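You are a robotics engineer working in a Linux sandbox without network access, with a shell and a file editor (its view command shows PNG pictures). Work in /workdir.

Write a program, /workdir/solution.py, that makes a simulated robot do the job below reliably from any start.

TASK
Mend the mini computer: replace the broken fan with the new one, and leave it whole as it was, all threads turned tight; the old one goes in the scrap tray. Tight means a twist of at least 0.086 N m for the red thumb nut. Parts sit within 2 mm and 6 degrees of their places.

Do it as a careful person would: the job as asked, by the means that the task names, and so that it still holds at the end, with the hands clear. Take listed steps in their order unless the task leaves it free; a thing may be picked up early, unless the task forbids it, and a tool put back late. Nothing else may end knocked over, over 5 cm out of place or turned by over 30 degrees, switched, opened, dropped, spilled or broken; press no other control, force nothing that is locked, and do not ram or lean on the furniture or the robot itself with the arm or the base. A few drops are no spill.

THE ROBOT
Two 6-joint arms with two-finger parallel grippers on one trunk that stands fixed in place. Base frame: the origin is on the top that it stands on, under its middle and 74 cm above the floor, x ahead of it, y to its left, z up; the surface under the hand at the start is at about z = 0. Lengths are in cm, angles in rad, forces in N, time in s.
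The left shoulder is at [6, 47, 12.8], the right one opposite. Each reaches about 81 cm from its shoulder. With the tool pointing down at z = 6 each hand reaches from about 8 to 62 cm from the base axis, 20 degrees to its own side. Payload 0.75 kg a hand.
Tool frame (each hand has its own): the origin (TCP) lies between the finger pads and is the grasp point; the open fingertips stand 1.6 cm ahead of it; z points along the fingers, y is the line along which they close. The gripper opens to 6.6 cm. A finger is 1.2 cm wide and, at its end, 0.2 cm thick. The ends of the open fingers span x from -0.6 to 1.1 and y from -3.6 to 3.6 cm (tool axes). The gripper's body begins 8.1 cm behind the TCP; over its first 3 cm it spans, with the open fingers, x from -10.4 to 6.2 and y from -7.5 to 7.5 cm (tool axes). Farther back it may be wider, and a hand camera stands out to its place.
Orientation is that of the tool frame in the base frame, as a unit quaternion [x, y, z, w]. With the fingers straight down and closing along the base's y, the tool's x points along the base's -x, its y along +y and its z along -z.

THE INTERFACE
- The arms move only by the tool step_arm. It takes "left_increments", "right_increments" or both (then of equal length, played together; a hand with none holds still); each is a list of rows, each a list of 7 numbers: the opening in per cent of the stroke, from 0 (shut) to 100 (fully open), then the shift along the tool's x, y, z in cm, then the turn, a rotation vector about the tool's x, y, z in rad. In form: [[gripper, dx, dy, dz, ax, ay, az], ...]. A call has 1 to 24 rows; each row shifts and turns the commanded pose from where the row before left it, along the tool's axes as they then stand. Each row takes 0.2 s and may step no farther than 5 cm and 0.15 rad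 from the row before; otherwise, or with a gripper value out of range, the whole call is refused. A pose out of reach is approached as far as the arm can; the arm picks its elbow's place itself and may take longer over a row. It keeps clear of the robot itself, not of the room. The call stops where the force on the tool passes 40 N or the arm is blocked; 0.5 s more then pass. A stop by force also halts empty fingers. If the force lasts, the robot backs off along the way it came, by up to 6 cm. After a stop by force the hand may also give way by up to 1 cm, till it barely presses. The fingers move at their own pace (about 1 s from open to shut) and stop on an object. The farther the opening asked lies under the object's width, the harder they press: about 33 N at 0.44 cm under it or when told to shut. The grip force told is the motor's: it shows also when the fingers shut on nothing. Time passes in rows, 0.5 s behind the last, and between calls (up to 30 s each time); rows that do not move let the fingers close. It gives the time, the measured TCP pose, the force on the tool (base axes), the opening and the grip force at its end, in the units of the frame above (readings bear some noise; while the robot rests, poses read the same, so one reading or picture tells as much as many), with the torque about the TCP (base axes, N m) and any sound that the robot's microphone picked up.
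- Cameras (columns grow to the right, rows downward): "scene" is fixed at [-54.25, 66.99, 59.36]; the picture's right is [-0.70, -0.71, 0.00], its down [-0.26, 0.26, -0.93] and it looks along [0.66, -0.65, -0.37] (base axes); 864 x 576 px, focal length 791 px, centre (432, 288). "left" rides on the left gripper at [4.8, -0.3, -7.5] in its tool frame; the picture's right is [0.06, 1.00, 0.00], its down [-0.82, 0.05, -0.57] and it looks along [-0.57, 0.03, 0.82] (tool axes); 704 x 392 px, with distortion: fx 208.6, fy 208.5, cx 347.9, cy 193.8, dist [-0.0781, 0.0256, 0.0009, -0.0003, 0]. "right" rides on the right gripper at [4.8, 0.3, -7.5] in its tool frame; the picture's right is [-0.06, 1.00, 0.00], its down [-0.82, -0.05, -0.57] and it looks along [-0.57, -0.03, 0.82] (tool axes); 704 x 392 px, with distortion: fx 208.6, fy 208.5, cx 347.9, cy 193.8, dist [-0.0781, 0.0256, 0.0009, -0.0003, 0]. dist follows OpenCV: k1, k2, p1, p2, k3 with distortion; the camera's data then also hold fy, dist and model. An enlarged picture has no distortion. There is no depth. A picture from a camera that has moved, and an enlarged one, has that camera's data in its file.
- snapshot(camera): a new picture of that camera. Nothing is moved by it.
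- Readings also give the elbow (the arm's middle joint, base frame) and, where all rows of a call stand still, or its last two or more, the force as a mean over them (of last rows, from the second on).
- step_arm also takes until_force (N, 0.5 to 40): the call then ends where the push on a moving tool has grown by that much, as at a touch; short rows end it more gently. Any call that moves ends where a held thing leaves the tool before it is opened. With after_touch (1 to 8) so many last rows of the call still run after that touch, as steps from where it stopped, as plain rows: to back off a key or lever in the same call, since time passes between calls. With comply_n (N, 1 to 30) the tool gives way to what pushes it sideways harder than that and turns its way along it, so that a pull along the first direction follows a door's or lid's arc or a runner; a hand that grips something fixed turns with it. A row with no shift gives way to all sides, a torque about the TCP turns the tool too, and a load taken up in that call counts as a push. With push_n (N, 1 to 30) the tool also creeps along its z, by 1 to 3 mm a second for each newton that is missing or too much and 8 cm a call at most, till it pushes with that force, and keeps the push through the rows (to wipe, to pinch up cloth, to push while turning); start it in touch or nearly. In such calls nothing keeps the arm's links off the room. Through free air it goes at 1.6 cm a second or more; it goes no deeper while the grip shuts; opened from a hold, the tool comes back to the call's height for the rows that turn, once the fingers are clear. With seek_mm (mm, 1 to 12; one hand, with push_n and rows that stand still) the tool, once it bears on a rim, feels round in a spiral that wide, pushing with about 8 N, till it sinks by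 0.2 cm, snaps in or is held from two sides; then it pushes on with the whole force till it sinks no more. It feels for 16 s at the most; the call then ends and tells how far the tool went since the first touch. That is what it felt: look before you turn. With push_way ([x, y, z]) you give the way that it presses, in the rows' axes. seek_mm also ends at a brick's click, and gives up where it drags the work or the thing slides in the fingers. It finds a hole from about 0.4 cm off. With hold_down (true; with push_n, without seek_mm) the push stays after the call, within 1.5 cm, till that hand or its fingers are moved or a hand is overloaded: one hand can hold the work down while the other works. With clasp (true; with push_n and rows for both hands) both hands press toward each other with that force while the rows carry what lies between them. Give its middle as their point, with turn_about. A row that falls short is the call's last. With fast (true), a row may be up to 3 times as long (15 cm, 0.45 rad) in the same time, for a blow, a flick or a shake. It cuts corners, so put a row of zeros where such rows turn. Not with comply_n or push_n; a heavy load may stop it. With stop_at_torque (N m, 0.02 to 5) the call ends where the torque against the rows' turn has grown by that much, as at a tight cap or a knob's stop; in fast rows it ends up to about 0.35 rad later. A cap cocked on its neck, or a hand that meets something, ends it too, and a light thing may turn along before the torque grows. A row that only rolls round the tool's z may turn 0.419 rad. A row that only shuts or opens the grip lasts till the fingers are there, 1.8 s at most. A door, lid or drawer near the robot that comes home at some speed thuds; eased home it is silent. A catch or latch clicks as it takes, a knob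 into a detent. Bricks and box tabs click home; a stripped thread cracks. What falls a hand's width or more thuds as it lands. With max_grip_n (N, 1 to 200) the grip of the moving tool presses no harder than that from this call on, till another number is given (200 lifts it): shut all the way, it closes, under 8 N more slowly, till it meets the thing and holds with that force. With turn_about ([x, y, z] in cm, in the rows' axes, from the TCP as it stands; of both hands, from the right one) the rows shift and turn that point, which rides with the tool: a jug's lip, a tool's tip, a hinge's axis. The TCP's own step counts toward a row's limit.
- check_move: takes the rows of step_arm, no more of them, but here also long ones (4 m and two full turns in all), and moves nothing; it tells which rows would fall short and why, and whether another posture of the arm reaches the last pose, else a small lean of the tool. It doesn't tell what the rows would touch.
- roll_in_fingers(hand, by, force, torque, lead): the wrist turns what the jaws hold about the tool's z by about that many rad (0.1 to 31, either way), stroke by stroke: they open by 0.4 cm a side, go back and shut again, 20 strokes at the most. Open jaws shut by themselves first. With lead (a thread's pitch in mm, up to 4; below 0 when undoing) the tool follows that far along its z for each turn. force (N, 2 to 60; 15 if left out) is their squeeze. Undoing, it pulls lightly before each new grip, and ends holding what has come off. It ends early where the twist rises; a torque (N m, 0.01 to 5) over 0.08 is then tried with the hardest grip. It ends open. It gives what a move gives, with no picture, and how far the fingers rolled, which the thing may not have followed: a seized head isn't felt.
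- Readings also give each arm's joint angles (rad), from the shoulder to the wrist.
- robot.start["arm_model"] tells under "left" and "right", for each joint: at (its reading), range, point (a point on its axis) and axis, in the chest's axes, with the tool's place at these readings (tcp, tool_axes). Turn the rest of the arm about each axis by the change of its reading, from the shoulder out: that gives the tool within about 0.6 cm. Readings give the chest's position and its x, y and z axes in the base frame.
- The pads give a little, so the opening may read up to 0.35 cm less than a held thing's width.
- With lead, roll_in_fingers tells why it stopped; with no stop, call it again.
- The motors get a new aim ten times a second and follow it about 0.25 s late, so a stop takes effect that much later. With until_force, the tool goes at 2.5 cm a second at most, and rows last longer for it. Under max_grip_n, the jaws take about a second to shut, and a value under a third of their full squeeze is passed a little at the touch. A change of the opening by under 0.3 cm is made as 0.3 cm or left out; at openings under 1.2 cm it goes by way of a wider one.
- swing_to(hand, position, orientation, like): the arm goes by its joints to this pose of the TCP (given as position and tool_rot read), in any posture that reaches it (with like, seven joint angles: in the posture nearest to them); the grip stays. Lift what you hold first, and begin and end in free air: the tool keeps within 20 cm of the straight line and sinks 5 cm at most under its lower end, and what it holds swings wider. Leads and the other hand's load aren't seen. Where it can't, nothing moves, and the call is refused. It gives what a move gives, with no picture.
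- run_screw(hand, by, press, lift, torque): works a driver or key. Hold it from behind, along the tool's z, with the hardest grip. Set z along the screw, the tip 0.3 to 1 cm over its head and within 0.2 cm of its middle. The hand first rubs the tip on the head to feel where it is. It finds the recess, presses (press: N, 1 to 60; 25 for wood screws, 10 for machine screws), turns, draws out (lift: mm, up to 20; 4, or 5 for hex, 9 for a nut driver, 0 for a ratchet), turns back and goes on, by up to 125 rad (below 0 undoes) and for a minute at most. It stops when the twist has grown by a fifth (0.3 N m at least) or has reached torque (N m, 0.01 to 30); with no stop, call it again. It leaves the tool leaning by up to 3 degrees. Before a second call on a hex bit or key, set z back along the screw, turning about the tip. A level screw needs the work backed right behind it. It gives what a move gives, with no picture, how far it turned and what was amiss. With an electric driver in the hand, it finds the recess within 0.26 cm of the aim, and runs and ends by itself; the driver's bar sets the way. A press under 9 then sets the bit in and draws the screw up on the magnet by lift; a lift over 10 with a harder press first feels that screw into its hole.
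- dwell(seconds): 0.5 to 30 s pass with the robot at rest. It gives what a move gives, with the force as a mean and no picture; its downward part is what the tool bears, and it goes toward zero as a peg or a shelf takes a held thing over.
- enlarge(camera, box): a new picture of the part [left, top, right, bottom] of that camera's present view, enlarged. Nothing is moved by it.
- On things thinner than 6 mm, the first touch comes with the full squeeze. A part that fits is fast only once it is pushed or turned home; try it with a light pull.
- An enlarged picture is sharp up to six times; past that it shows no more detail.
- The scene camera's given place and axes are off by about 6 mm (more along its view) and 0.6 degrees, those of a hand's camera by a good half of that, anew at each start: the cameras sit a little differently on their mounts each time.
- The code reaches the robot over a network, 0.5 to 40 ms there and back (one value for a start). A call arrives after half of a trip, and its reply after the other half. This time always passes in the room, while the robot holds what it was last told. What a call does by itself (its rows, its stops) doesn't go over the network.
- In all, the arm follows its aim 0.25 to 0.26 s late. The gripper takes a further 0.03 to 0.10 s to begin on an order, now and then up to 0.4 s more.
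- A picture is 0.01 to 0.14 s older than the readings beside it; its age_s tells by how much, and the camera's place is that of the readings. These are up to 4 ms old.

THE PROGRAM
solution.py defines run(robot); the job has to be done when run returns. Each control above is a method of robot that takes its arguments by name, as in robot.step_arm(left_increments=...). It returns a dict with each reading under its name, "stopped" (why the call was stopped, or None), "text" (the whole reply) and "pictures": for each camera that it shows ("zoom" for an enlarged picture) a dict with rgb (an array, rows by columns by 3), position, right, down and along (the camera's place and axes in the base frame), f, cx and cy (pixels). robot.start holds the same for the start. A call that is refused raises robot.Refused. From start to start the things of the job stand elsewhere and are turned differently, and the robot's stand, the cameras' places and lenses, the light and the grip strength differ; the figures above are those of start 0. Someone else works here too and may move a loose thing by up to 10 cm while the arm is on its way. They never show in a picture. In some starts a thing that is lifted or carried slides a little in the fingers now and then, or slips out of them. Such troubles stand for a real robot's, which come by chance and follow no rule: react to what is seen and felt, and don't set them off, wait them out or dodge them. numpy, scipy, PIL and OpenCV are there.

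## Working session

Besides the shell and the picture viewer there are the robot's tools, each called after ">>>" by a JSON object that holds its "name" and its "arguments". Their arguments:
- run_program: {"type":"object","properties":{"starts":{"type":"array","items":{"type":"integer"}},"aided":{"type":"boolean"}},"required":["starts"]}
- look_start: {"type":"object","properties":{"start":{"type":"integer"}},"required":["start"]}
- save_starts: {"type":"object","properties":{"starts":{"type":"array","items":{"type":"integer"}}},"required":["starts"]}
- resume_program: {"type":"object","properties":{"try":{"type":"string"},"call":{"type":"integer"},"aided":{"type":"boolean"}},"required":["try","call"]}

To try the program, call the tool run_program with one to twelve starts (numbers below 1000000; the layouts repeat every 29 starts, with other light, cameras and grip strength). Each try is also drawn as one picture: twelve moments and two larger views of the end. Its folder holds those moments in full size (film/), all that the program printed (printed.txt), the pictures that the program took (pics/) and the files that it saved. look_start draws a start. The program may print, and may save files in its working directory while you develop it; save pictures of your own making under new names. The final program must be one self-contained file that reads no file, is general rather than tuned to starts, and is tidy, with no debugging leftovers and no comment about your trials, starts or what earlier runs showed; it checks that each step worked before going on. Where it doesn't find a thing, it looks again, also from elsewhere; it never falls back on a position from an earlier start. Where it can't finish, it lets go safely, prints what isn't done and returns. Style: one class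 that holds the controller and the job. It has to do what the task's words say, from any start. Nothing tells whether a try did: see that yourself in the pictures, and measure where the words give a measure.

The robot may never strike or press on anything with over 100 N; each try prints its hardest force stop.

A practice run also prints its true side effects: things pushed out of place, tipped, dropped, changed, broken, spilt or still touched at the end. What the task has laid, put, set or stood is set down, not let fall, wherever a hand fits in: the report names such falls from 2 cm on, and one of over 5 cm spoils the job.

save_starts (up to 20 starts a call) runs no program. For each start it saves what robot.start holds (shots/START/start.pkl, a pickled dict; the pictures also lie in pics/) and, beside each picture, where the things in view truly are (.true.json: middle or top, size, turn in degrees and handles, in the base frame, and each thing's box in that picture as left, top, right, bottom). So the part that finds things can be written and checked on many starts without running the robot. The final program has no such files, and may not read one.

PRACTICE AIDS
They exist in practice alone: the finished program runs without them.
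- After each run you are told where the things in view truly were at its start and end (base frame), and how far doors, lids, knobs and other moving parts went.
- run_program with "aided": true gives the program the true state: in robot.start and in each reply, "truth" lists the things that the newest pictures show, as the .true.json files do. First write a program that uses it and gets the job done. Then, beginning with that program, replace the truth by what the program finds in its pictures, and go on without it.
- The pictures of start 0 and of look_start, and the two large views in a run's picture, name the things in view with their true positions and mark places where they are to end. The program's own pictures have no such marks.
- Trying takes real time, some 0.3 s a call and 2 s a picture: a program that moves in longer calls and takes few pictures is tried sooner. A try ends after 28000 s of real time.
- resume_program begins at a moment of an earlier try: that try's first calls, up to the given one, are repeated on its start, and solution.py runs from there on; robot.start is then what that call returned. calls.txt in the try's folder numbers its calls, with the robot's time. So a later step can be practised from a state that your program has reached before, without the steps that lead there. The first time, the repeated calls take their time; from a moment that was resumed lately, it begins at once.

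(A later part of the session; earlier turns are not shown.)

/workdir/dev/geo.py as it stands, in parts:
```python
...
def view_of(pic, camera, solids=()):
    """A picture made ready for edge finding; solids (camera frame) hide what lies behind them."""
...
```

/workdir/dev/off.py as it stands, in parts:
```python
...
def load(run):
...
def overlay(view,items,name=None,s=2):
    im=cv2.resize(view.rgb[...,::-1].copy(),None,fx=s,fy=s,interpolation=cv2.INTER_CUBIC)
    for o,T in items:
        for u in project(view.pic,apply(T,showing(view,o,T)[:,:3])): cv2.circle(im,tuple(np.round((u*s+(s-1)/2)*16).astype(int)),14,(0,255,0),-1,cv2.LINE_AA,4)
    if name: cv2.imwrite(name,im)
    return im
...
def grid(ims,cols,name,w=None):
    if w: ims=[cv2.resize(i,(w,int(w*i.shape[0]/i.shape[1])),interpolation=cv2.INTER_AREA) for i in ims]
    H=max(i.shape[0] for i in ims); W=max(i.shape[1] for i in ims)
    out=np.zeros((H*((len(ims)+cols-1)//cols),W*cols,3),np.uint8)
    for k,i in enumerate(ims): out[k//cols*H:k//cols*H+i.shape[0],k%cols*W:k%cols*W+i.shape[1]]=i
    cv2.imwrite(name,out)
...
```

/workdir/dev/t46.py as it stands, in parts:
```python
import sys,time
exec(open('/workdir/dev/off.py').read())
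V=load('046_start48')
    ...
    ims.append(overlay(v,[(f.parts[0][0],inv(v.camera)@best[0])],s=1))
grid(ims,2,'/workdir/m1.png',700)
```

```bash
cd /workdir; for s in 12 5; do echo "== $s"; grep -n "forced\|^=====" runs/048_start$s/log.txt | cut -c1-80 | tr '\n' ';'; echo; awk '/^===== 10/{p=1} p' runs/048_start$s/log.txt | grep -v "^ pc\|settle\|^ loose\|^ load" | head -60 | cut -c1-210; done
```

```text
== 12
1:===== 0 find the things;40:===== 1 undo the first nut;71:===== 2 undo the second nut;103:===== 3 take off the guard;140:Trouble: forced drop of finger guard;144:===== 4 take off the filter;187:===== 5 scrap the broken fan;257:Trouble: forced drop of broken fan;275:===== 6 fit the new fan;296:Trouble: forced drop of new fan;374:===== 7 fit the filter;384:Trouble: forced drop of dust filter;485:===== 8 fit the guard;519:===== 9 screw on the first nut;529:Trouble: forced drop of thumb nut;600:===== 10 screw on the second nut;610:Trouble: forced drop of thumb nut;
===== 10 screw on the second nut
CK 10 call 855 t 1948.7 real 1995
  grip 0.0 0.0 0.0 1.6 2.42 -0.08
  shut 1.45 33.8 [ 2.7  0.4 19.6]
Trouble: forced drop of thumb nut
FAIL at call 879 travel:1727 < put_on:1379 < screw_on:1551 < attempt:1609
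CK f7 call 879 t 1995.7 real 2024
  scan left 300 thumb nut False [17.01  6.82  0.  ] 0.0 
  scan left 301 thumb nut True [17.01  6.82  0.  ] 0.0 
  scan left 302 thumb nut False [50.01 10.78  0.  ] 0.54 (array([49.388, 10.833,  0.551]), np.float64(0.5))
  scan left 303 thumb nut True [50.01 10.78  0.  ] 0.62 (array([48.941, 10.462, -0.416]), np.float64(0.1))
  scan left 304 thumb nut False [21.52 14.63  0.  ] 0.0 
  scan left 305 thumb nut True [21.52 14.63  0.  ] 0.42 (array([20.914, 13.895, -0.733]), np.float64(0.1))
  scan left 306 thumb nut False [16.9   7.37  3.97] 0.97 (array([16.945,  7.459,  4.314]), np.float64(0.4))
  grip 0.0 0.0 0.0 1.6 -0.3 -0.23
  shut 1.45 32.7 [ 3.4 -0.1 19.1]
  down [ 0.6  2.9  0.3  0.8 -0.3 -0.1] 6.28
  grip 0.0 0.0 0.0 1.6 2.47 -0.03
  shut 1.45 33.3 [ 4.   0.7 20.5]
  dipped [[0.7, -0.1, -4.7]] -0.51
  nut [ 0.025  0.025 -0.044] 0.95
  shut 1.52 12.3 [-0.4 -0.9 20.9]
  friction 0.068
  nut [ 0.064  0.003 -0.038] 0.94
  shut 1.49 32.6 [ 0.3 -0.7 21.2]
  twists [ 0.    0.02  0.   -0.01 -0.01 -0.    0.02 -0.02  0.01 -0.02  0.02 -0.05 -0.04 -0.04 -0.03  0.05  0.   -0.01  0.    0.01  0.    0.04  0.01  0.  ] 1.49
  nut [ 0.05   0.008 -0.033] 0.96
  shut 1.45 33.5 [-0.6 -0.4 19.6]
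  twists [ 0.   -0.04 -0.03 -0.02 -0.08 -0.03 -0.01 -0.07 -0.01 -0.05 -0.04  0.03  0.01 -0.04 -0.03 -0.03 -0.   -0.01 -0.06 -0.01 -0.    0.   -0.01 -0.01] 1.45
  nut [-0.025  0.043  0.005] 0.94
  shut 1.45 32.6 [ 0.4 -0.  19.8]
  twists [ 0.    0.    0.   -0.05 -0.01 -0.    0.01  0.01  0.01 -0.03 -0.03 -0.01 -0.01  0.02  0.    0.   -0.01 -0.05 -0.01  0.02  0.03 -0.02 -0.   -0.  ] 1.45
  nut [ 0.014 -0.     0.015] 0.95
  shut 1.45 33.1 [-0.1 -0.6 20.4]
  twists [ 0.    0.   -0.   -0.   -0.03 -0.02 -0.   -0.02 -0.01 -0.01  0.03 -0.02 -0.02  0.02  0.01 -0.03 -0.08  0.02 -0.03 -0.    0.02  0.01 -0.03  0.02] 1.45
Trouble: a thumb nut does not get tight
FAIL at call 1084 tighten:1483 < screw_on:1562 < attempt:1609
CK f8 call 1084 t 2347.9 real 2303
  nut [ 0.05   0.042 -0.082] 0.89
  shut 1.49 13.2 [ 0.3 -0.8 21. ]
  friction 0.084
  nut [ 0.059  0.002 -0.037] 0.94
  shut 1.45 33.1 [ 0.6 -0.4 19.6]
  twists [ 0.   -0.06 -0.02 -0.02  0.02 -0.03 -0.01  0.02  0.01 -0.06 -0.07  0.01 -0.02 -0.01 -0.03 -0.02 -0.02 -0.02 -0.01 -0.01 -0.01 -0.02 -0.05 -0.05] 1.45
  nut [ 0.048  0.053 -0.069] 0.9
  shut 1.45 32.4 [-0.8 -0.5 19.1]
  twists [ 0.   -0.03 -0.03 -0.04 -0.02 -0.04 -0.03 -0.06 -0.   -0.04 -0.01 -0.05  0.02 -0.05 -0.05 -0.03 -0.04  0.   -0.05 -0.06 -0.02 -0.04  0.   -0.03] 1.45
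  nut [ 0.036  0.067 -0.061] 0.91
  shut 1.45 32.7 [-0.1  0.8 20. ]
  twists [ 0.   -0.06 -0.04 -0.02 -0.06 -0.01  0.01 -0.05 -0.04 -0.02 -0.05 -0.08 -0.1  -0.02 -0.02 -0.03 -0.04 -0.02  0.02 -0.03 -0.03 -0.01 -0.01 -0.01] 1.45
  nut [ 0.051  0.056 -0.063] 0.86
  shut 1.45 33.0 [ 0.4 -0.2 19.8]
  twists [ 0.    0.   -0.04 -0.01 -0.02 -0.04 -0.04 -0.02 -0.05 -0.04 -0.03  0.01 -0.   -0.06 -0.03 -0.01 -0.   -0.01 -0.01  0.   -0.08 -0.02 -0.02 -0.04] 1.45
Trouble: a thumb nut does not get tight
FAIL at call 1225 tighten:1483 < screw_on:1562 < attempt:1609
CK f9 call 1225 t 2544.7 real 2476
  nut [ 0.001 -0.001  0.004] 0.94
  shut 1.49 12.7 [ 0.3  1.  18.8]
  friction 0.072
  nut [-0.011  0.087 -0.049] 0.95
== 5
1:===== 0 find the things;41:===== 1 undo the first nut;75:Trouble: forced drop of thumb nut;100:===== 2 undo the second nut;138:===== 3 take off the guard;173:===== 4 take off the filter;240:===== 5 scrap the broken fan;311:Trouble: forced drop of broken fan;343:===== 6 fit the new fan;354:Trouble: forced drop of new fan;448:===== 7 fit the filter;459:Trouble: forced drop of dust filter;529:===== 8 fit the guard;540:Trouble: forced drop of finger guard;586:===== 9 screw on the first nut;647:===== 10 screw on the second nut;659:Trouble: forced drop of thumb nut;
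===== 10 screw on the second nut
CK 10 call 943 t 2311.4 real 2198
  grip 0.0 0.0 0.0 1.6 2.44 -0.06
  shut 1.44 32.8 [ 4.2 -0.2 19.5]
SOUND 964 heard: thud
DROPPED red thumb nut [11.2  1.2  0.6] [12.3, -13.5, 0.6] tilt 180 z [0.0, 1.1]
Trouble: forced drop of thumb nut
FAIL at call 968 travel:1727 < put_on:1379 < screw_on:1551 < attempt:1609
CK f6 call 968 t 2363.4 real 2229
  scan right 316 thumb nut False [ 11.95 -14.19   0.  ] 0.84 (array([ 11.984, -14.167,   0.161]), np.float64(0.0))
  grip 0.0 0.0 0.0 1.6 0.94 -0.62
  shut 1.48 32.7 [ 4.1 -0.6 19.3]
  dipped [[-0.0, 0.1, -6.9]] -0.8
  nut [0.    0.02  0.009] 0.9
  shut 1.52 12.3 [ 0.4  0.2 18.7]
  friction 0.059
  nut [ 0.006  0.048 -0.046] 0.91
  shut 1.44 32.8 [-0.2 -0.7 18.8]
  twists [ 0.    0.01 -0.03 -0.01  0.02  0.02  0.02  0.02  0.02  0.01  0.01 -0.01  0.02 -0.03  0.02  0.03  0.05 -0.03  0.01 -0.   -0.01  0.01 -0.02  0.04] 1.44
  nut [0.032 0.084 0.008] 0.91
  shut 1.44 33.1 [-0.8 -0.3 18.7]
  twists [ 0.   -0.02  0.03  0.03  0.03  0.01 -0.02  0.    0.05  0.03  0.02 -0.05  0.02  0.02 -0.05  0.02  0.01 -0.04 -0.04  0.01 -0.02  0.05  0.01  0.  ] 1.44
  nut [0.034 0.074 0.014] 0.89
  shut 1.44 32.9 [-0.1 -0.3 19.2]
  twists [ 0.    0.    0.02 -0.03  0.02  0.03  0.01 -0.01  0.01  0.07  0.    0.03 -0.02 -0.02  0.   -0.03  0.02  0.04  0.06 -0.03 -0.   -0.03  0.    0.   -0.  ] 1.44
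  nut [0.054 0.061 0.033] 0.94
  shut 1.48 32.6 [ 0.5 -0.3 19.1]
  twists [ 0.   -0.02  0.01 -0.01 -0.    0.01  0.04 -0.02 -0.02 -0.03  0.09 -0.01  0.02  0.01 -0.01  0.03  0.03 -0.01 -0.01 -0.02  0.02  0.01 -0.02 -0.01] 1.48
Trouble: a thumb nut does not get tight
FAIL at call 1135 tighten:1483 < screw_on:1562 < attempt:1609
CK f7 call 1135 t 2606.5 real 2460
  nut [0.005 0.067 0.001] 0.94
  shut 1.52 16.2 [-0.6  0.1 19.6]
  friction 0.054
  nut [-0.01  -0.001 -0.012] 0.86
  shut 1.44 32.6 [ 0.  -0.2 19.4]
  twists [ 0.    0.02  0.01  0.04  0.02 -0.    0.03  0.01 -0.01 -0.    0.03  0.02  0.    0.   -0.01  0.05  0.02  0.01 -0.02  0.01 -0.01  0.03 -0.03  0.01] 1.44
  nut [ 0.005 -0.005 -0.017] 0.86
  shut 1.44 32.9 [-0.3  0.2 20.2]
  twists [ 0.    0.04  0.03  0.01  0.02  0.01 -0.   -0.    0.06  0.02  0.01  0.01 -0.03  0.03  0.02  0.    0.02  0.01  0.01 -0.   -0.02  0.03  0.    0.04] 1.44
  nut [0.043 0.072 0.031] 0.88
  shut 1.44 33.2 [ 0.8  0.1 19.8]
  twists [ 0.   -0.04 -0.03  0.04  0.03 -0.02 -0.01  0.04 -0.    0.03  0.05  0.   -0.01 -0.   -0.01  0.02 -0.01  0.    0.02 -0.01  0.04 -0.03  0.02 -0.04] 1.44
  nut [-0.015  0.001 -0.013] 0.91
  shut 1.44 33.2 [ 0.6 -0.3 20.2]
  twists [ 0.   -0.04  0.02  0.04 -0.03  0.06  0.04  0.03  0.02  0.02  0.01  0.05  0.01  0.04 -0.02  0.01 -0.04  0.03  0.   -0.02  0.05 -0.02  0.01  0.05  0.02] 1.44
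Trouble: a thumb nut does not get tight
FAIL at call 1272 tighten:1483 < screw_on:1562 < attempt:1609
CK f8 call 1272 t 2777.3 real 2618
  nut [-0.024  0.058 -0.039] 0.96
  shut 1.52 12.3 [ 0.6 -0.5 19.9]
  friction 0.062
  nut [-0.021  0.029 -0.039] 0.82
  shut 1.48 32.9 [-0.8 -0.2 20.4]
  twists [ 0.   -0.02 -0.02 -0.    0.01  0.05  0.    0.04  0.02  0.01  0.02  0.04 -0.02  0.03  0.02 -0.01 -0.04  0.04 -0.   -0.01  0.03 -0.05  0.    0.01] 1.48
  nut [0.035 0.034 0.025] 0.89
  shut 1.48 33.0 [-1.1  0.1 20.2]
  twists [ 0.   -0.04 -0.04  0.04  0.03  0.03  0.01 -0.   -0.    0.03 -0.03 -0.04 -0.01 -0.02 -0.01  0.02  0.02 -0.04  0.   -0.01 -0.03 -0.04  0.02  0.02] 1.48
  nut [-0.016  0.    -0.024] 0.91
  shut 1.48 32.9 [ 0.3 -0.8 20.2]
```

```bash
cd /workdir; show(){ echo "== $1"; awk -v pat="$2" '$0~pat{p=1} p' runs/048_start$1/log.txt | grep -v "^ pc\|^CK\|torques\|^  press" | head -$3 | sed 's/np.float64//g; s/array//g' | cut -c1-170; }; show 0 "forced drop of finger" 26; show 2 "forced drop of broken" 24; show 22 "forced drop of broken" 22
```

```text
== 0
Trouble: forced drop of finger guard
FAIL at call 215 travel:1727 < lay:1173 < set_down:1196 < take_off:1504 < attempt:1609
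  scan left 62 finger guard False [54.564  3.696  0.   ] 0.0 
  scan left 63 finger guard False [49.416 11.616  0.   ] 0.54 (([48.29 , 11.728,  1.285]), (1.9))
  scan left 64 finger guard False [22.62  -0.792  0.   ] 0.5 (([23.424, -0.214, -0.392]), (2.3))
  scan left 65 finger guard False [21.3    1.188  3.97 ] 0.57 (([21.079,  1.677,  4.594]), (0.4))
  scan left 66 finger guard False [21.432  3.168  3.97 ] 0.0 
  scan left 67 finger guard False [20.112  2.904  7.3  ] 0.68 (([20.334,  2.809,  6.731]), (0.1))
  leaning 68 0.74 (([21.592,  1.08 ,  3.419]), (6.896068850560383))
 loose 69 0.52 [ 2.2 26.2 -4.5  0.2 -0.1  0.1]
Trouble: the finger guard is not where it was
FAIL at call 227 see_loose:1105 < pick_up:1152 < regain:1600 < attempt:1608
  scan left 71 finger guard False [48.888 12.672  0.   ] 0.58 (([48.792, 13.107,  0.119]), (2.3))
  scan left 72 finger guard False [53.244  5.412  0.   ] 0.0 
  scan left 73 finger guard False [19.98   3.696  0.   ] 0.49 (([19.404,  2.902,  0.371]), (0.1))
  scan left 74 finger guard False [20.376  2.244  3.97 ] 0.58 (([20.373,  2.244,  3.45 ]), (0.2))
  scan left 75 finger guard False [20.244  4.224  3.97 ] 0.0 
  scan left 76 finger guard False [20.376  2.772  7.3  ] 0.61 (([20.373,  2.852,  6.78 ]), (0.2))
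  leaning 77 0.67 (([20.659,  2.015,  3.757]), (30.241294944913545))
  scan left 79 finger guard False [48.624 11.352  0.   ] 0.46 (([48.699, 11.825, -0.337]), (0.4))
  scan left 80 finger guard False [19.716 -1.32   0.   ] 0.51 (([19.41 , -1.657, -0.905]), (0.1))
  scan left 81 finger guard False [ 26.448 -31.284   0.   ] 0.0 
  scan left 82 finger guard False [20.112  1.056  3.97 ] 0.55 (([20.184,  0.951,  4.002]), (1.2))
  scan left 83 finger guard False [19.848  3.036  3.97 ] 0.51 (([20.006,  1.982,  4.127]), (0.4))
  scan left 84 finger guard False [20.244  3.036  7.3  ] 0.64 (([20.304,  2.947,  7.189]), (2.1))
  leaning 85 0.75 (([20.837,  0.888,  3.728]), (46.04453866142663))
== 2
Trouble: forced drop of broken fan
FAIL at call 358 travel:1727 < lay:1173 < set_down:1196 < fetch:1214 < scrap:1515 < attempt:1609
  scan left 138 broken fan False [53.376  2.904  0.   ] 0.0 
  scan left 139 broken fan False [55.488  9.636  0.   ] 0.0 
  scan left 140 broken fan False [33.444  7.392  0.   ] 0.0 
  scan left 141 broken fan False [24.864  6.864  3.97 ] 0.46 (([24.473,  7.301,  4.111]), (0.8))
  scan left 142 broken fan False [30.408  6.732  3.97 ] 0.0 
  scan left 143 broken fan False [25.92   0.924  3.97 ] 0.0 
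  scan left 144 broken fan False [23.94   6.732  5.2  ] 0.42 (([23.854,  7.103,  5.297]), (1.2))
  leaning 145 0.55 (([24.623,  7.026,  3.817]), (5.425627996438653))
  scan left 147 broken fan False [ 6.78 13.2   0.  ] 0.43 (([ 6.68 , 13.207, -0.136]), (0.2))
  scan left 148 broken fan False [51.132 16.896  0.   ] 0.55 (([50.925, 16.968,  0.137]), (1.4))
  scan left 149 broken fan False [55.092  8.976  0.   ] 0.0 
  scan left 150 broken fan False [24.336  7.524  3.97 ] 0.53 (([24.244,  7.475,  4.093]), (1.4))
  scan left 151 broken fan False [17.868  8.052  3.97 ] 0.0 
  scan left 152 broken fan False [23.94   7.788  5.2  ] 0.49 (([23.915,  7.607,  4.788]), (0.8))
  leaning 153 0.63 (([23.921,  7.939,  5.249]), (11.209151354227775))
  scan left 155 broken fan False [53.772  3.168  0.   ] 0.0 
  scan left 156 broken fan False [33.84   7.656  0.   ] 0.0 
  scan left 157 broken fan False [28.032  0.264  0.   ] 0.0 
  scan left 158 broken fan False [30.276  6.6    3.97 ] 0.0 
  scan left 159 broken fan False [24.6    6.996  3.97 ] 0.44 (([24.53 ,  6.934,  3.359]), (0.7))
  scan left 160 broken fan False [25.788  0.924  3.97 ] 0.0 
  scan left 161 broken fan False [23.808  6.6    5.2  ] 0.0 
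== 22
Trouble: forced drop of broken fan
FAIL at call 399 travel:1727 < lay:1173 < set_down:1196 < fetch:1214 < scrap:1515 < attempt:1609
  scan left 150 broken fan False [35.292 14.388  0.   ] 0.0 
  scan left 151 broken fan False [53.112 11.748  0.   ] 0.0 
  scan left 152 broken fan False [35.16   6.468  0.   ] 0.0 
  scan left 153 broken fan False [14.7   7.26  3.97] 0.0 
  scan left 154 broken fan False [16.548  5.544  3.97 ] 0.0 
  scan left 155 broken fan False [22.356 11.088  3.97 ] 0.0 
  scan left 156 broken fan False [14.304  7.656  5.2  ] 0.0 
  scan left 157 broken fan False [16.548  5.808  5.2  ] 0.0 
  scan left 158 broken fan False [16.68  9.24  5.2 ] 0.0 
  leaning 159 0.51 (([15.574,  7.826,  5.735]), (70.40135942125447))
  scan left 161 broken fan False [ 9.684 21.648  0.   ] 0.44 (([ 9.608, 21.596, -0.309]), (0.2))
  scan left 162 broken fan False [35.292 13.992  0.   ] 0.0 
  scan left 163 broken fan False [14.172  5.808  0.   ] 0.0 
  scan left 164 broken fan False [18.132  5.412  3.97 ] 0.0 
  scan left 165 broken fan False [16.416 15.708  3.97 ] 0.0 
  scan left 166 broken fan False [20.244 13.068  3.97 ] 0.0 
  scan left 167 broken fan False [18.132  6.336  5.2  ] 0.0 
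  scan left 168 broken fan False [14.304  8.448  5.2  ] 0.0 
  leaning 169 0.67 (([18.538, 10.345,  2.396]), (60.749702415553685))
  scan left 171 broken fan False [48.756  1.716  0.   ] 0.47 (([48.612,  1.832,  0.653]), (0.3))
```

```bash
cd /workdir; cat > dev/vv.py <<'E'
# usage: vv.py cols width run:idx ...
exec(open('/workdir/dev/off.py').read())
ims=[];C={}
for a in sys.argv[3:]:
    r,k=a.split(':')
    if r not in C: C[r]={v['tag']:v for v in pickle.load(open(f'/workdir/runs/{r}/views.pkl','rb'))}
    v=C[r][k]; pic=dict(v['pic'],rgb=cv2.imdecode(v['png'],1)); w=view_of(pic,v['camera']); w.free=cv2.imdecode(v['free'],0)
    im=overlay(w,v.get('items',[]) if os.environ.get('O') else []); im=cv2.convertScaleAbs(im,alpha=1.35); cv2.putText(im,a[4:],(8,40),0,1.3,(0,255,255),2); ims.append(im)
grid(ims,int(sys.argv[1]),'/workdir/m1.png',int(sys.argv[2]))
E
python3 dev/vv.py 2 700 048_start0:68 048_start0:77 048_start2:145 048_start2:153 048_start22:159 048_start22:169; grep -n "grip\|leaning\|loose" runs/048_start22/log.txt | tail -22 | sed 's/np.float64//g; s/array//g' | cut -c1-130;  grep -n "grip\|leaning\|loose" runs/048_start2/log.txt | tail -8 | sed 's/np.float64//g; s/array//g' | cut -c1-130
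```

```text
219:  leaning 103 0.61 (([11.005, 16.073,  3.209]), (42.56598818989608))
224:  leaning 109 0.89 (([11.031, 15.725,  1.952]), (50.07968388641335))
225: loose 110 0.9 [ 4.4 -0.1 -1.8 -0.4 -0.6 -0.4]
226:  grip 50.4 0.0 50.0 5.0 -1.85 -2.13
227: loose 111 0.9 [ 0.1 -0.4  0.1  0.1 -0.3 -0.1]
229: loose 112 0.87 [ 0.1 -0.2 -0.1  0.1 -0.   0.2]
323:  leaning 159 0.51 (([15.574,  7.826,  5.735]), (70.40135942125447))
332:  leaning 169 0.67 (([18.538, 10.345,  2.396]), (60.749702415553685))
338:  leaning 176 0.91 (([14.67 ,  7.154,  6.074]), (60.64989893029425))
477:  leaning 314 0.24 (([28.59 ,  3.914,  4.047]), (5.50890890424369))
481: loose 319 0.0 
483:FAIL at call 596 see_loose:1105 < pick_up:1152 < fetch:1212 < scrap:1515 < attempt:1609
491:  leaning 327 0.24 (([27.246,  3.5  , 10.141]), (30.64340513892337))
499:  leaning 336 0.26 (([26.828,  2.262,  5.253]), (6.372856995154305))
507:  leaning 345 0.25 (([27.948,  3.689,  5.031]), (10.249213420234575))
511: loose 350 0.0 
513:FAIL at call 639 see_loose:1105 < pick_up:1152 < fetch:1212 < scrap:1515 < attempt:1609
```

View /workdir/m1.png

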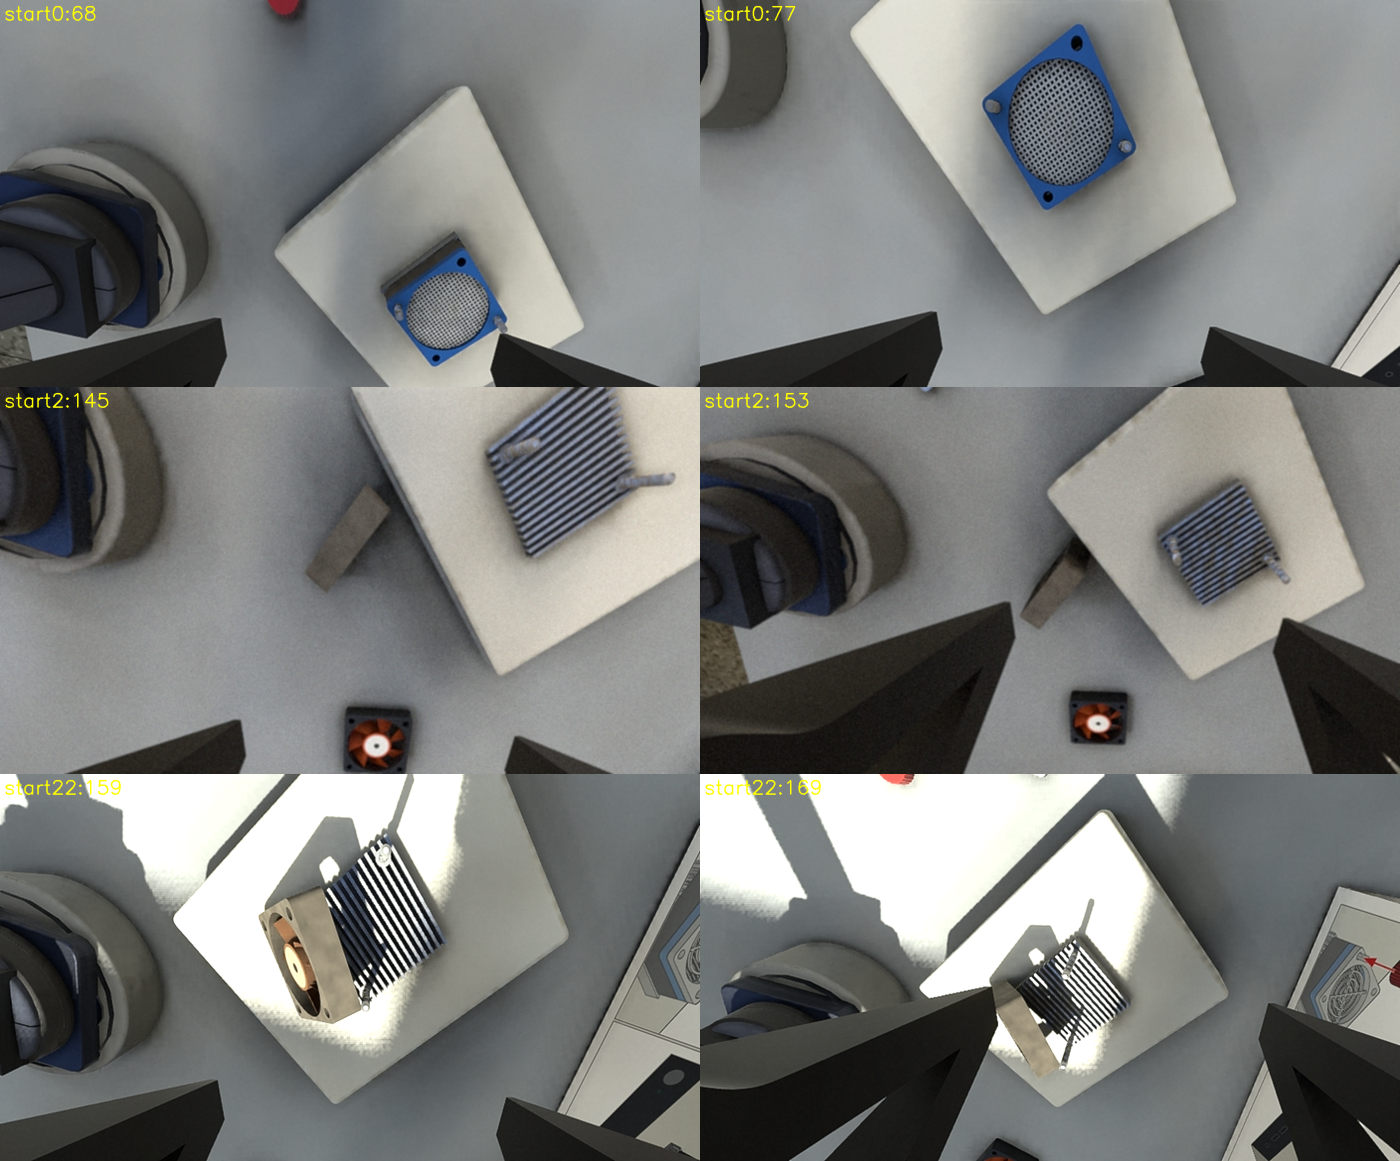

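```bash
cd /workdir; ls runs/048_start0/pics | grep -v json | tail -130 | tr '\n' ' ' | cut -c1-1500; grep -n "SOUND" runs/048_start0/log.txt | head; tail -5 runs/048_start0/calls.txt | cut -c1-100; python3 dev/vv.py 2 700 048_start0:61 048_start0:70 048_start0:78 048_start0:60
```

```text
000_right.png 000_scene.png 004_scene.png 005_zoom.png 010_right.png 011_zoom.png 012_zoom.png 015_zoom.png 017_zoom.png 020_zoom.png 023_zoom.png 032_zoom.png 036_zoom.png 042_left.png 043_zoom.png 044_zoom.png 046_zoom.png 049_zoom.png 051_zoom.png 055_zoom.png 064_zoom.png 073_scene.png 074_zoom.png 075_scene.png 076_zoom.png 077_scene.png 078_zoom.png 083_zoom.png 089_zoom.png 096_zoom.png 102_zoom.png 111_zoom.png 117_zoom.png 123_zoom.png 129_zoom.png 135_zoom.png 141_zoom.png 154_zoom.png 158_zoom.png 167_zoom.png 172_zoom.png 178_zoom.png 186_zoom.png 194_zoom.png 200_zoom.png 205_zoom.png 209_zoom.png 221_zoom.png 227_zoom.png 237_zoom.png 239_zoom.png 241_zoom.png 243_zoom.png 245_zoom.png 248_zoom.png 250_zoom.png 257_scene.png 259_left.png 260_zoom.png 261_zoom.png 262_zoom.png 263_zoom.png 264_zoom.png 265_zoom.png 266_zoom.png 270_zoom.png 274_left.png 275_zoom.png 276_zoom.png 277_zoom.png 278_zoom.png 279_zoom.png 280_zoom.png 281_zoom.png 284_left.png 285_zoom.png 286_zoom.png 287_zoom.png 288_zoom.png 289_zoom.png 290_zoom.png 291_zoom.png 294_zoom.png 298_left.png 299_zoom.png 301_zoom.png 302_zoom.png 303_zoom.png 304_zoom.png 305_zoom.png 306_zoom.png 309_zoom.png 313_zoom.png 320_left.png 321_zoom.png 322_zoom.png 323_zoom.png 324_zoom.png 325_zoom.png 326_zoom.png 327_zoom.png 330_zoom.png 335_left.png 336_zoom.png 337_zoom.png 338_zoom.png 339_zoom.png 340_zoom.png 341_zoom.png 342_zoom.png 345_zoom.png 350_left.png 351_zoom.png 352_zoom.png 353_zoom.p
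333 824.9 s enlarge
334 827.4 s step_arm
335 828.5 s step_arm
336 829.9 s step_arm
337 834.2 s step_arm
```

View /workdir/m1.png

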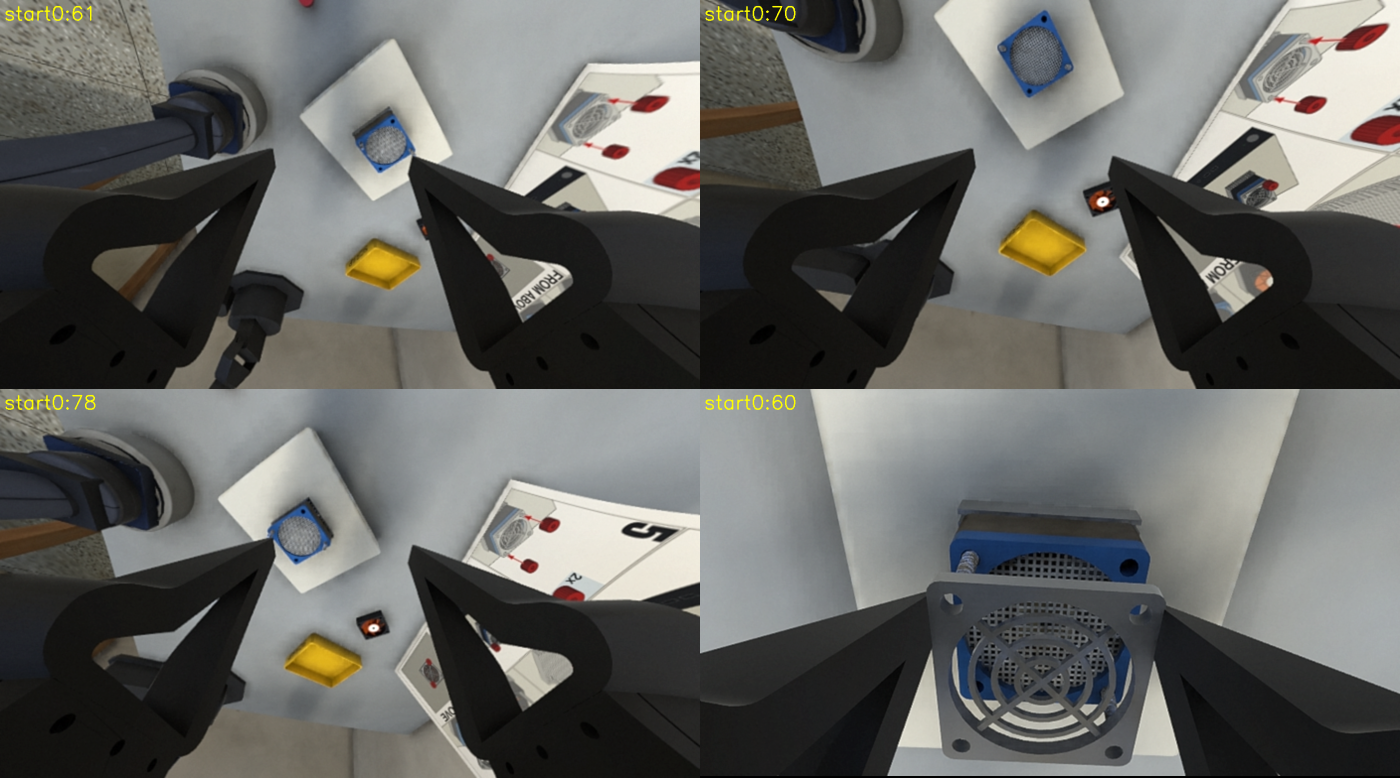

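```bash
cd /workdir; python3 - <<'E'
import cv2,numpy as np
ims=[]
for f in ('048_start0/pics/257_scene.png',):
    im=cv2.imread('runs/'+f); ims.append(cv2.resize(im[330:560,180:560],None,fx=2.6,fy=2.6,interpolation=cv2.INTER_CUBIC))
cv2.imwrite('m1.png',np.vstack(ims))
E
```

```text
(no output)
```

View /workdir/m1.png

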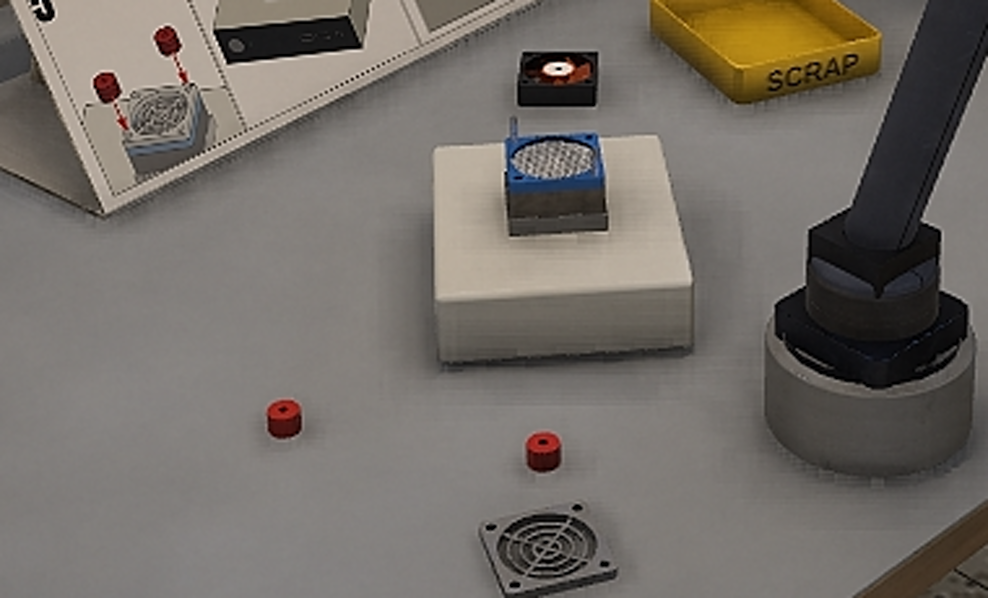

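```bash
cd /workdir; for a in "21 forced.drop.of.new" "1 forced.drop.of.finger" "5 =====.10"; do set -- $a; echo "== $1"; awk -v pat="$2" '$0~pat{p=1} p' runs/048_start$1/log.txt | grep "loose\|load\|^Trouble\|grip\|plate\|slide" | head -${N:-24} | cut -c1-140; done; awk '/===== 6/{p=1} p' runs/048_start21/log.txt | grep "loose" | head -3;  awk '/===== 8/{p=1} p' runs/048_start1/log.txt | grep "loose" | head -3
```

```text
== 21
Trouble: forced drop of new fan
FAIL at call 452 travel:1727 < put_on:1379 < fit_plate:1530 < attempt:1609
 loose 163 0.79 [-0.6  1.   2.6  0.1  0.2 -0. ]
  grip 0.0 0.0 0.0 5.0 -0.28 -0.42
 loose 164 0.71 [-0.5  0.2  0.3 -0.1  0.1 -0. ]
 loose 165 0.69 [ 0.8  0.4  0.   0.  -0.1 -1.1]
 load 166 0.69 [-0.   0.7  0.1  0.  -0.4 -0.2]
 load 167 0.66 [ 0.   0.1 -0.1  0.1 -0.   0. ]
 loose 168 0.82 [ 1.4  1.2  0.   0.   0.1 -0.3]
  grip 0.0 0.0 0.0 5.0 0.55 -0.43
 loose 169 0.76 [-0.6  0.4  0.2  0.1 -0.   0.1]
Trouble: the left arm stopped: out of reach
FAIL at call 495 play:608 < shake:655 < settle:663 < pick_up:1161 < fetch:1212 < fit_plate:1529 < attempt:1609
 loose 170 0.79 [ 0.4  0.5 -0.2  0.1 -0.2 -0.1]
  grip 0.0 0.0 0.0 5.0 2.12 -0.37
 loose 171 0.76 [ 0.2 -0.1  0.  -0.  -0.   0. ]
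 loose 172 0.74 [-0.1  0.   0.2  0.2 -0.1  0.4]
Trouble: the fingers missed the new fan
FAIL at call 515 close_on:1121 < pick_up:1164 < fetch:1212 < fit_plate:1529 < attempt:1609
 loose 173 0.0 
Trouble: the new fan is not where it was
FAIL at call 521 see_loose:1105 < pick_up:1152 < fetch:1212 < fit_plate:1529 < attempt:1609
 loose 176 0.81 [-0.1  0.2  0.3 -0.   0.1  0.1]
  grip 0.0 0.0 0.0 5.0 0.88 -0.18
== 1
Trouble: forced drop of finger guard
FAIL at call 732 travel:1727 < put_on:1379 < fit_plate:1530 < attempt:1609
 loose 287 1.0 [ 0.3  0.3  0.1 -0.4  0.  -0.1]
  grip 0.0 0.0 0.0 5.0 1.72 -0.23
 loose 288 0.88 [-0.7  0.1  0.1 -0.2  0.  -0. ]
 loose 289 0.76 [-0.1  0.1  0.2 -0.1 -0.   0. ]
 load 290 0.66 [-0.   0.   0.   0.1 -0.1 -0.3]
 load 293 0.8 [ 0.1  0.  -0.1 -0.2  0.  -0.1]
 load 295 0.87 [ 0.  -0.   0.   0.1  0.   0.1]
 load 297 0.88 [-0.1 -0.   0.   0.1  0.1  0. ]
 load 299 0.89 [ 0.   0.  -0.   0.1 -0.1 -0. ]
  slide 0.3 lift -0.93 studs [7.81 7.92] [ 0.6 -0.4 78.6  0.8 -0.7 -0.1] miss [-0.7 -0.4  0.2 -0.1  0.1 -0. ] pivot [ 0.   0.  -0.   0.1 -0.
 load 301 0.9 [ 0.  0.  0. -0. -0.  0.]
  slide -3.5 lift 1.1 studs [7.71 7.75] [ 0.5 -0.2 77.3 -0.  -0.6 -0.1] miss [-0.3 -0.2 -3.1  0.2 -0.5  0.1] pivot [ 0.   0.  -0.   0.  -0.1
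 load 303 0.89 [-0. -0. -0.  0.  0. -0.]
  slide -5.3 lift 0.78 studs [7.44 7.45] [-0.8  0.3 74.4  0.2  0.  -0.1] miss [ 0.9  0.3 -1.4 -0.   0.1  0. ] pivot [ 0.   0.  -0.   0.1 -0.
 load 305 0.93 [-0.   0.   0.1 -0.  -0.2 -0. ]
  slide -7.2 lift 7.15 studs [7.32 7.32] [-0.3 -0.1 73.2  0.   0.1 -0. ] miss [ 0.2 -0.2 -1.5 -0.1  0.1  0.2] pivot [ 0.   0.   0.1  0.  -0.
 plate 307 0.96 [-0.7 -0.1  0.3  0.1  0.1 -0. ]
 loose 308 0.99 [ 2.8  0.7  0.8 -0.2  0.   0. ]
  grip 0.0 0.0 0.0 1.6 2.49 -0.01
 loose 309 0.97 [-0.3 -0.2  0.1 -0.2  0.2 -0. ]
 loose 310 0.97 [-0.1  0.2  0.1 -0.   0.1 -0. ]
 load 311 0.93 [-0.1  0.1 -0.  -0.1  0.2 -0. ]
== 5
 loose 311 0.86 [ 3.   4.5 -3.  -0.3  0.2  0. ]
  grip 0.0 0.0 0.0 1.6 2.44 -0.06
 loose 312 0.97 [ 0.6 -0.8  0.5 -0.3  0.3 -0. ]
 loose 313 0.96 [-0.1 -0.3  0.3 -0.1  0.3 -0. ]
 load 314 0.96 [-0.  -0.  -1.8 -1.1  0.1  0. ]
Trouble: forced drop of thumb nut
 loose 317 0.91 [-1.  -1.  -0.5 -0.1  0.1  0. ]
  grip 0.0 0.0 0.0 1.6 0.94 -0.62
 loose 318 0.96 [0.5 1.7 0.3 0.2 0.7 0. ]
 loose 319 0.97 [ 0.5  0.2 -0.1  0.   0.1 -0. ]
 load 320 0.91 [ 0.8 -0.4  0.3 -0.3  0.1  0. ]
 load 323 0.82 [ 0.2  0.1  0.3  0.2 -0.4 -0. ]
 load 325 0.82 [-0.1 -0.  -0.2 -0.3  0.2  0. ]
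Trouble: a thumb nut does not get tight
Trouble: a thumb nut does not get tight
Trouble: a thumb nut does not get tight
Trouble: a thumb nut does not get tight
Trouble: a thumb nut does not get tight
Trouble: a thumb nut does not get tight
Trouble: a thumb nut does not get tight
 loose 154 0.94 [-0.7 -1.5  0.6 -0.   0.1 -0.9]
 loose 155 0.94 [ 0.1 -0.4 -0.  -0.   0.2  0.1]
 loose 156 0.9 [ 0.1 -0.2  0.   0.1  0.   0.1]
 loose 276 0.0 
FAIL at call 704 see_loose:1105 < pick_up:1152 < fetch:1212 < fit_plate:1529 < attempt:1609
 loose 280 1.0 [ 0.5 -0.  -0.3 -0.4  0.  -0.1]
```

```bash
cd /workdir; python3 dev/vv.py 2 700 048_start21:155 048_start21:164 048_start1:281 048_start1:288 048_start5:313 048_start5:319
```

```text
(no output)
```

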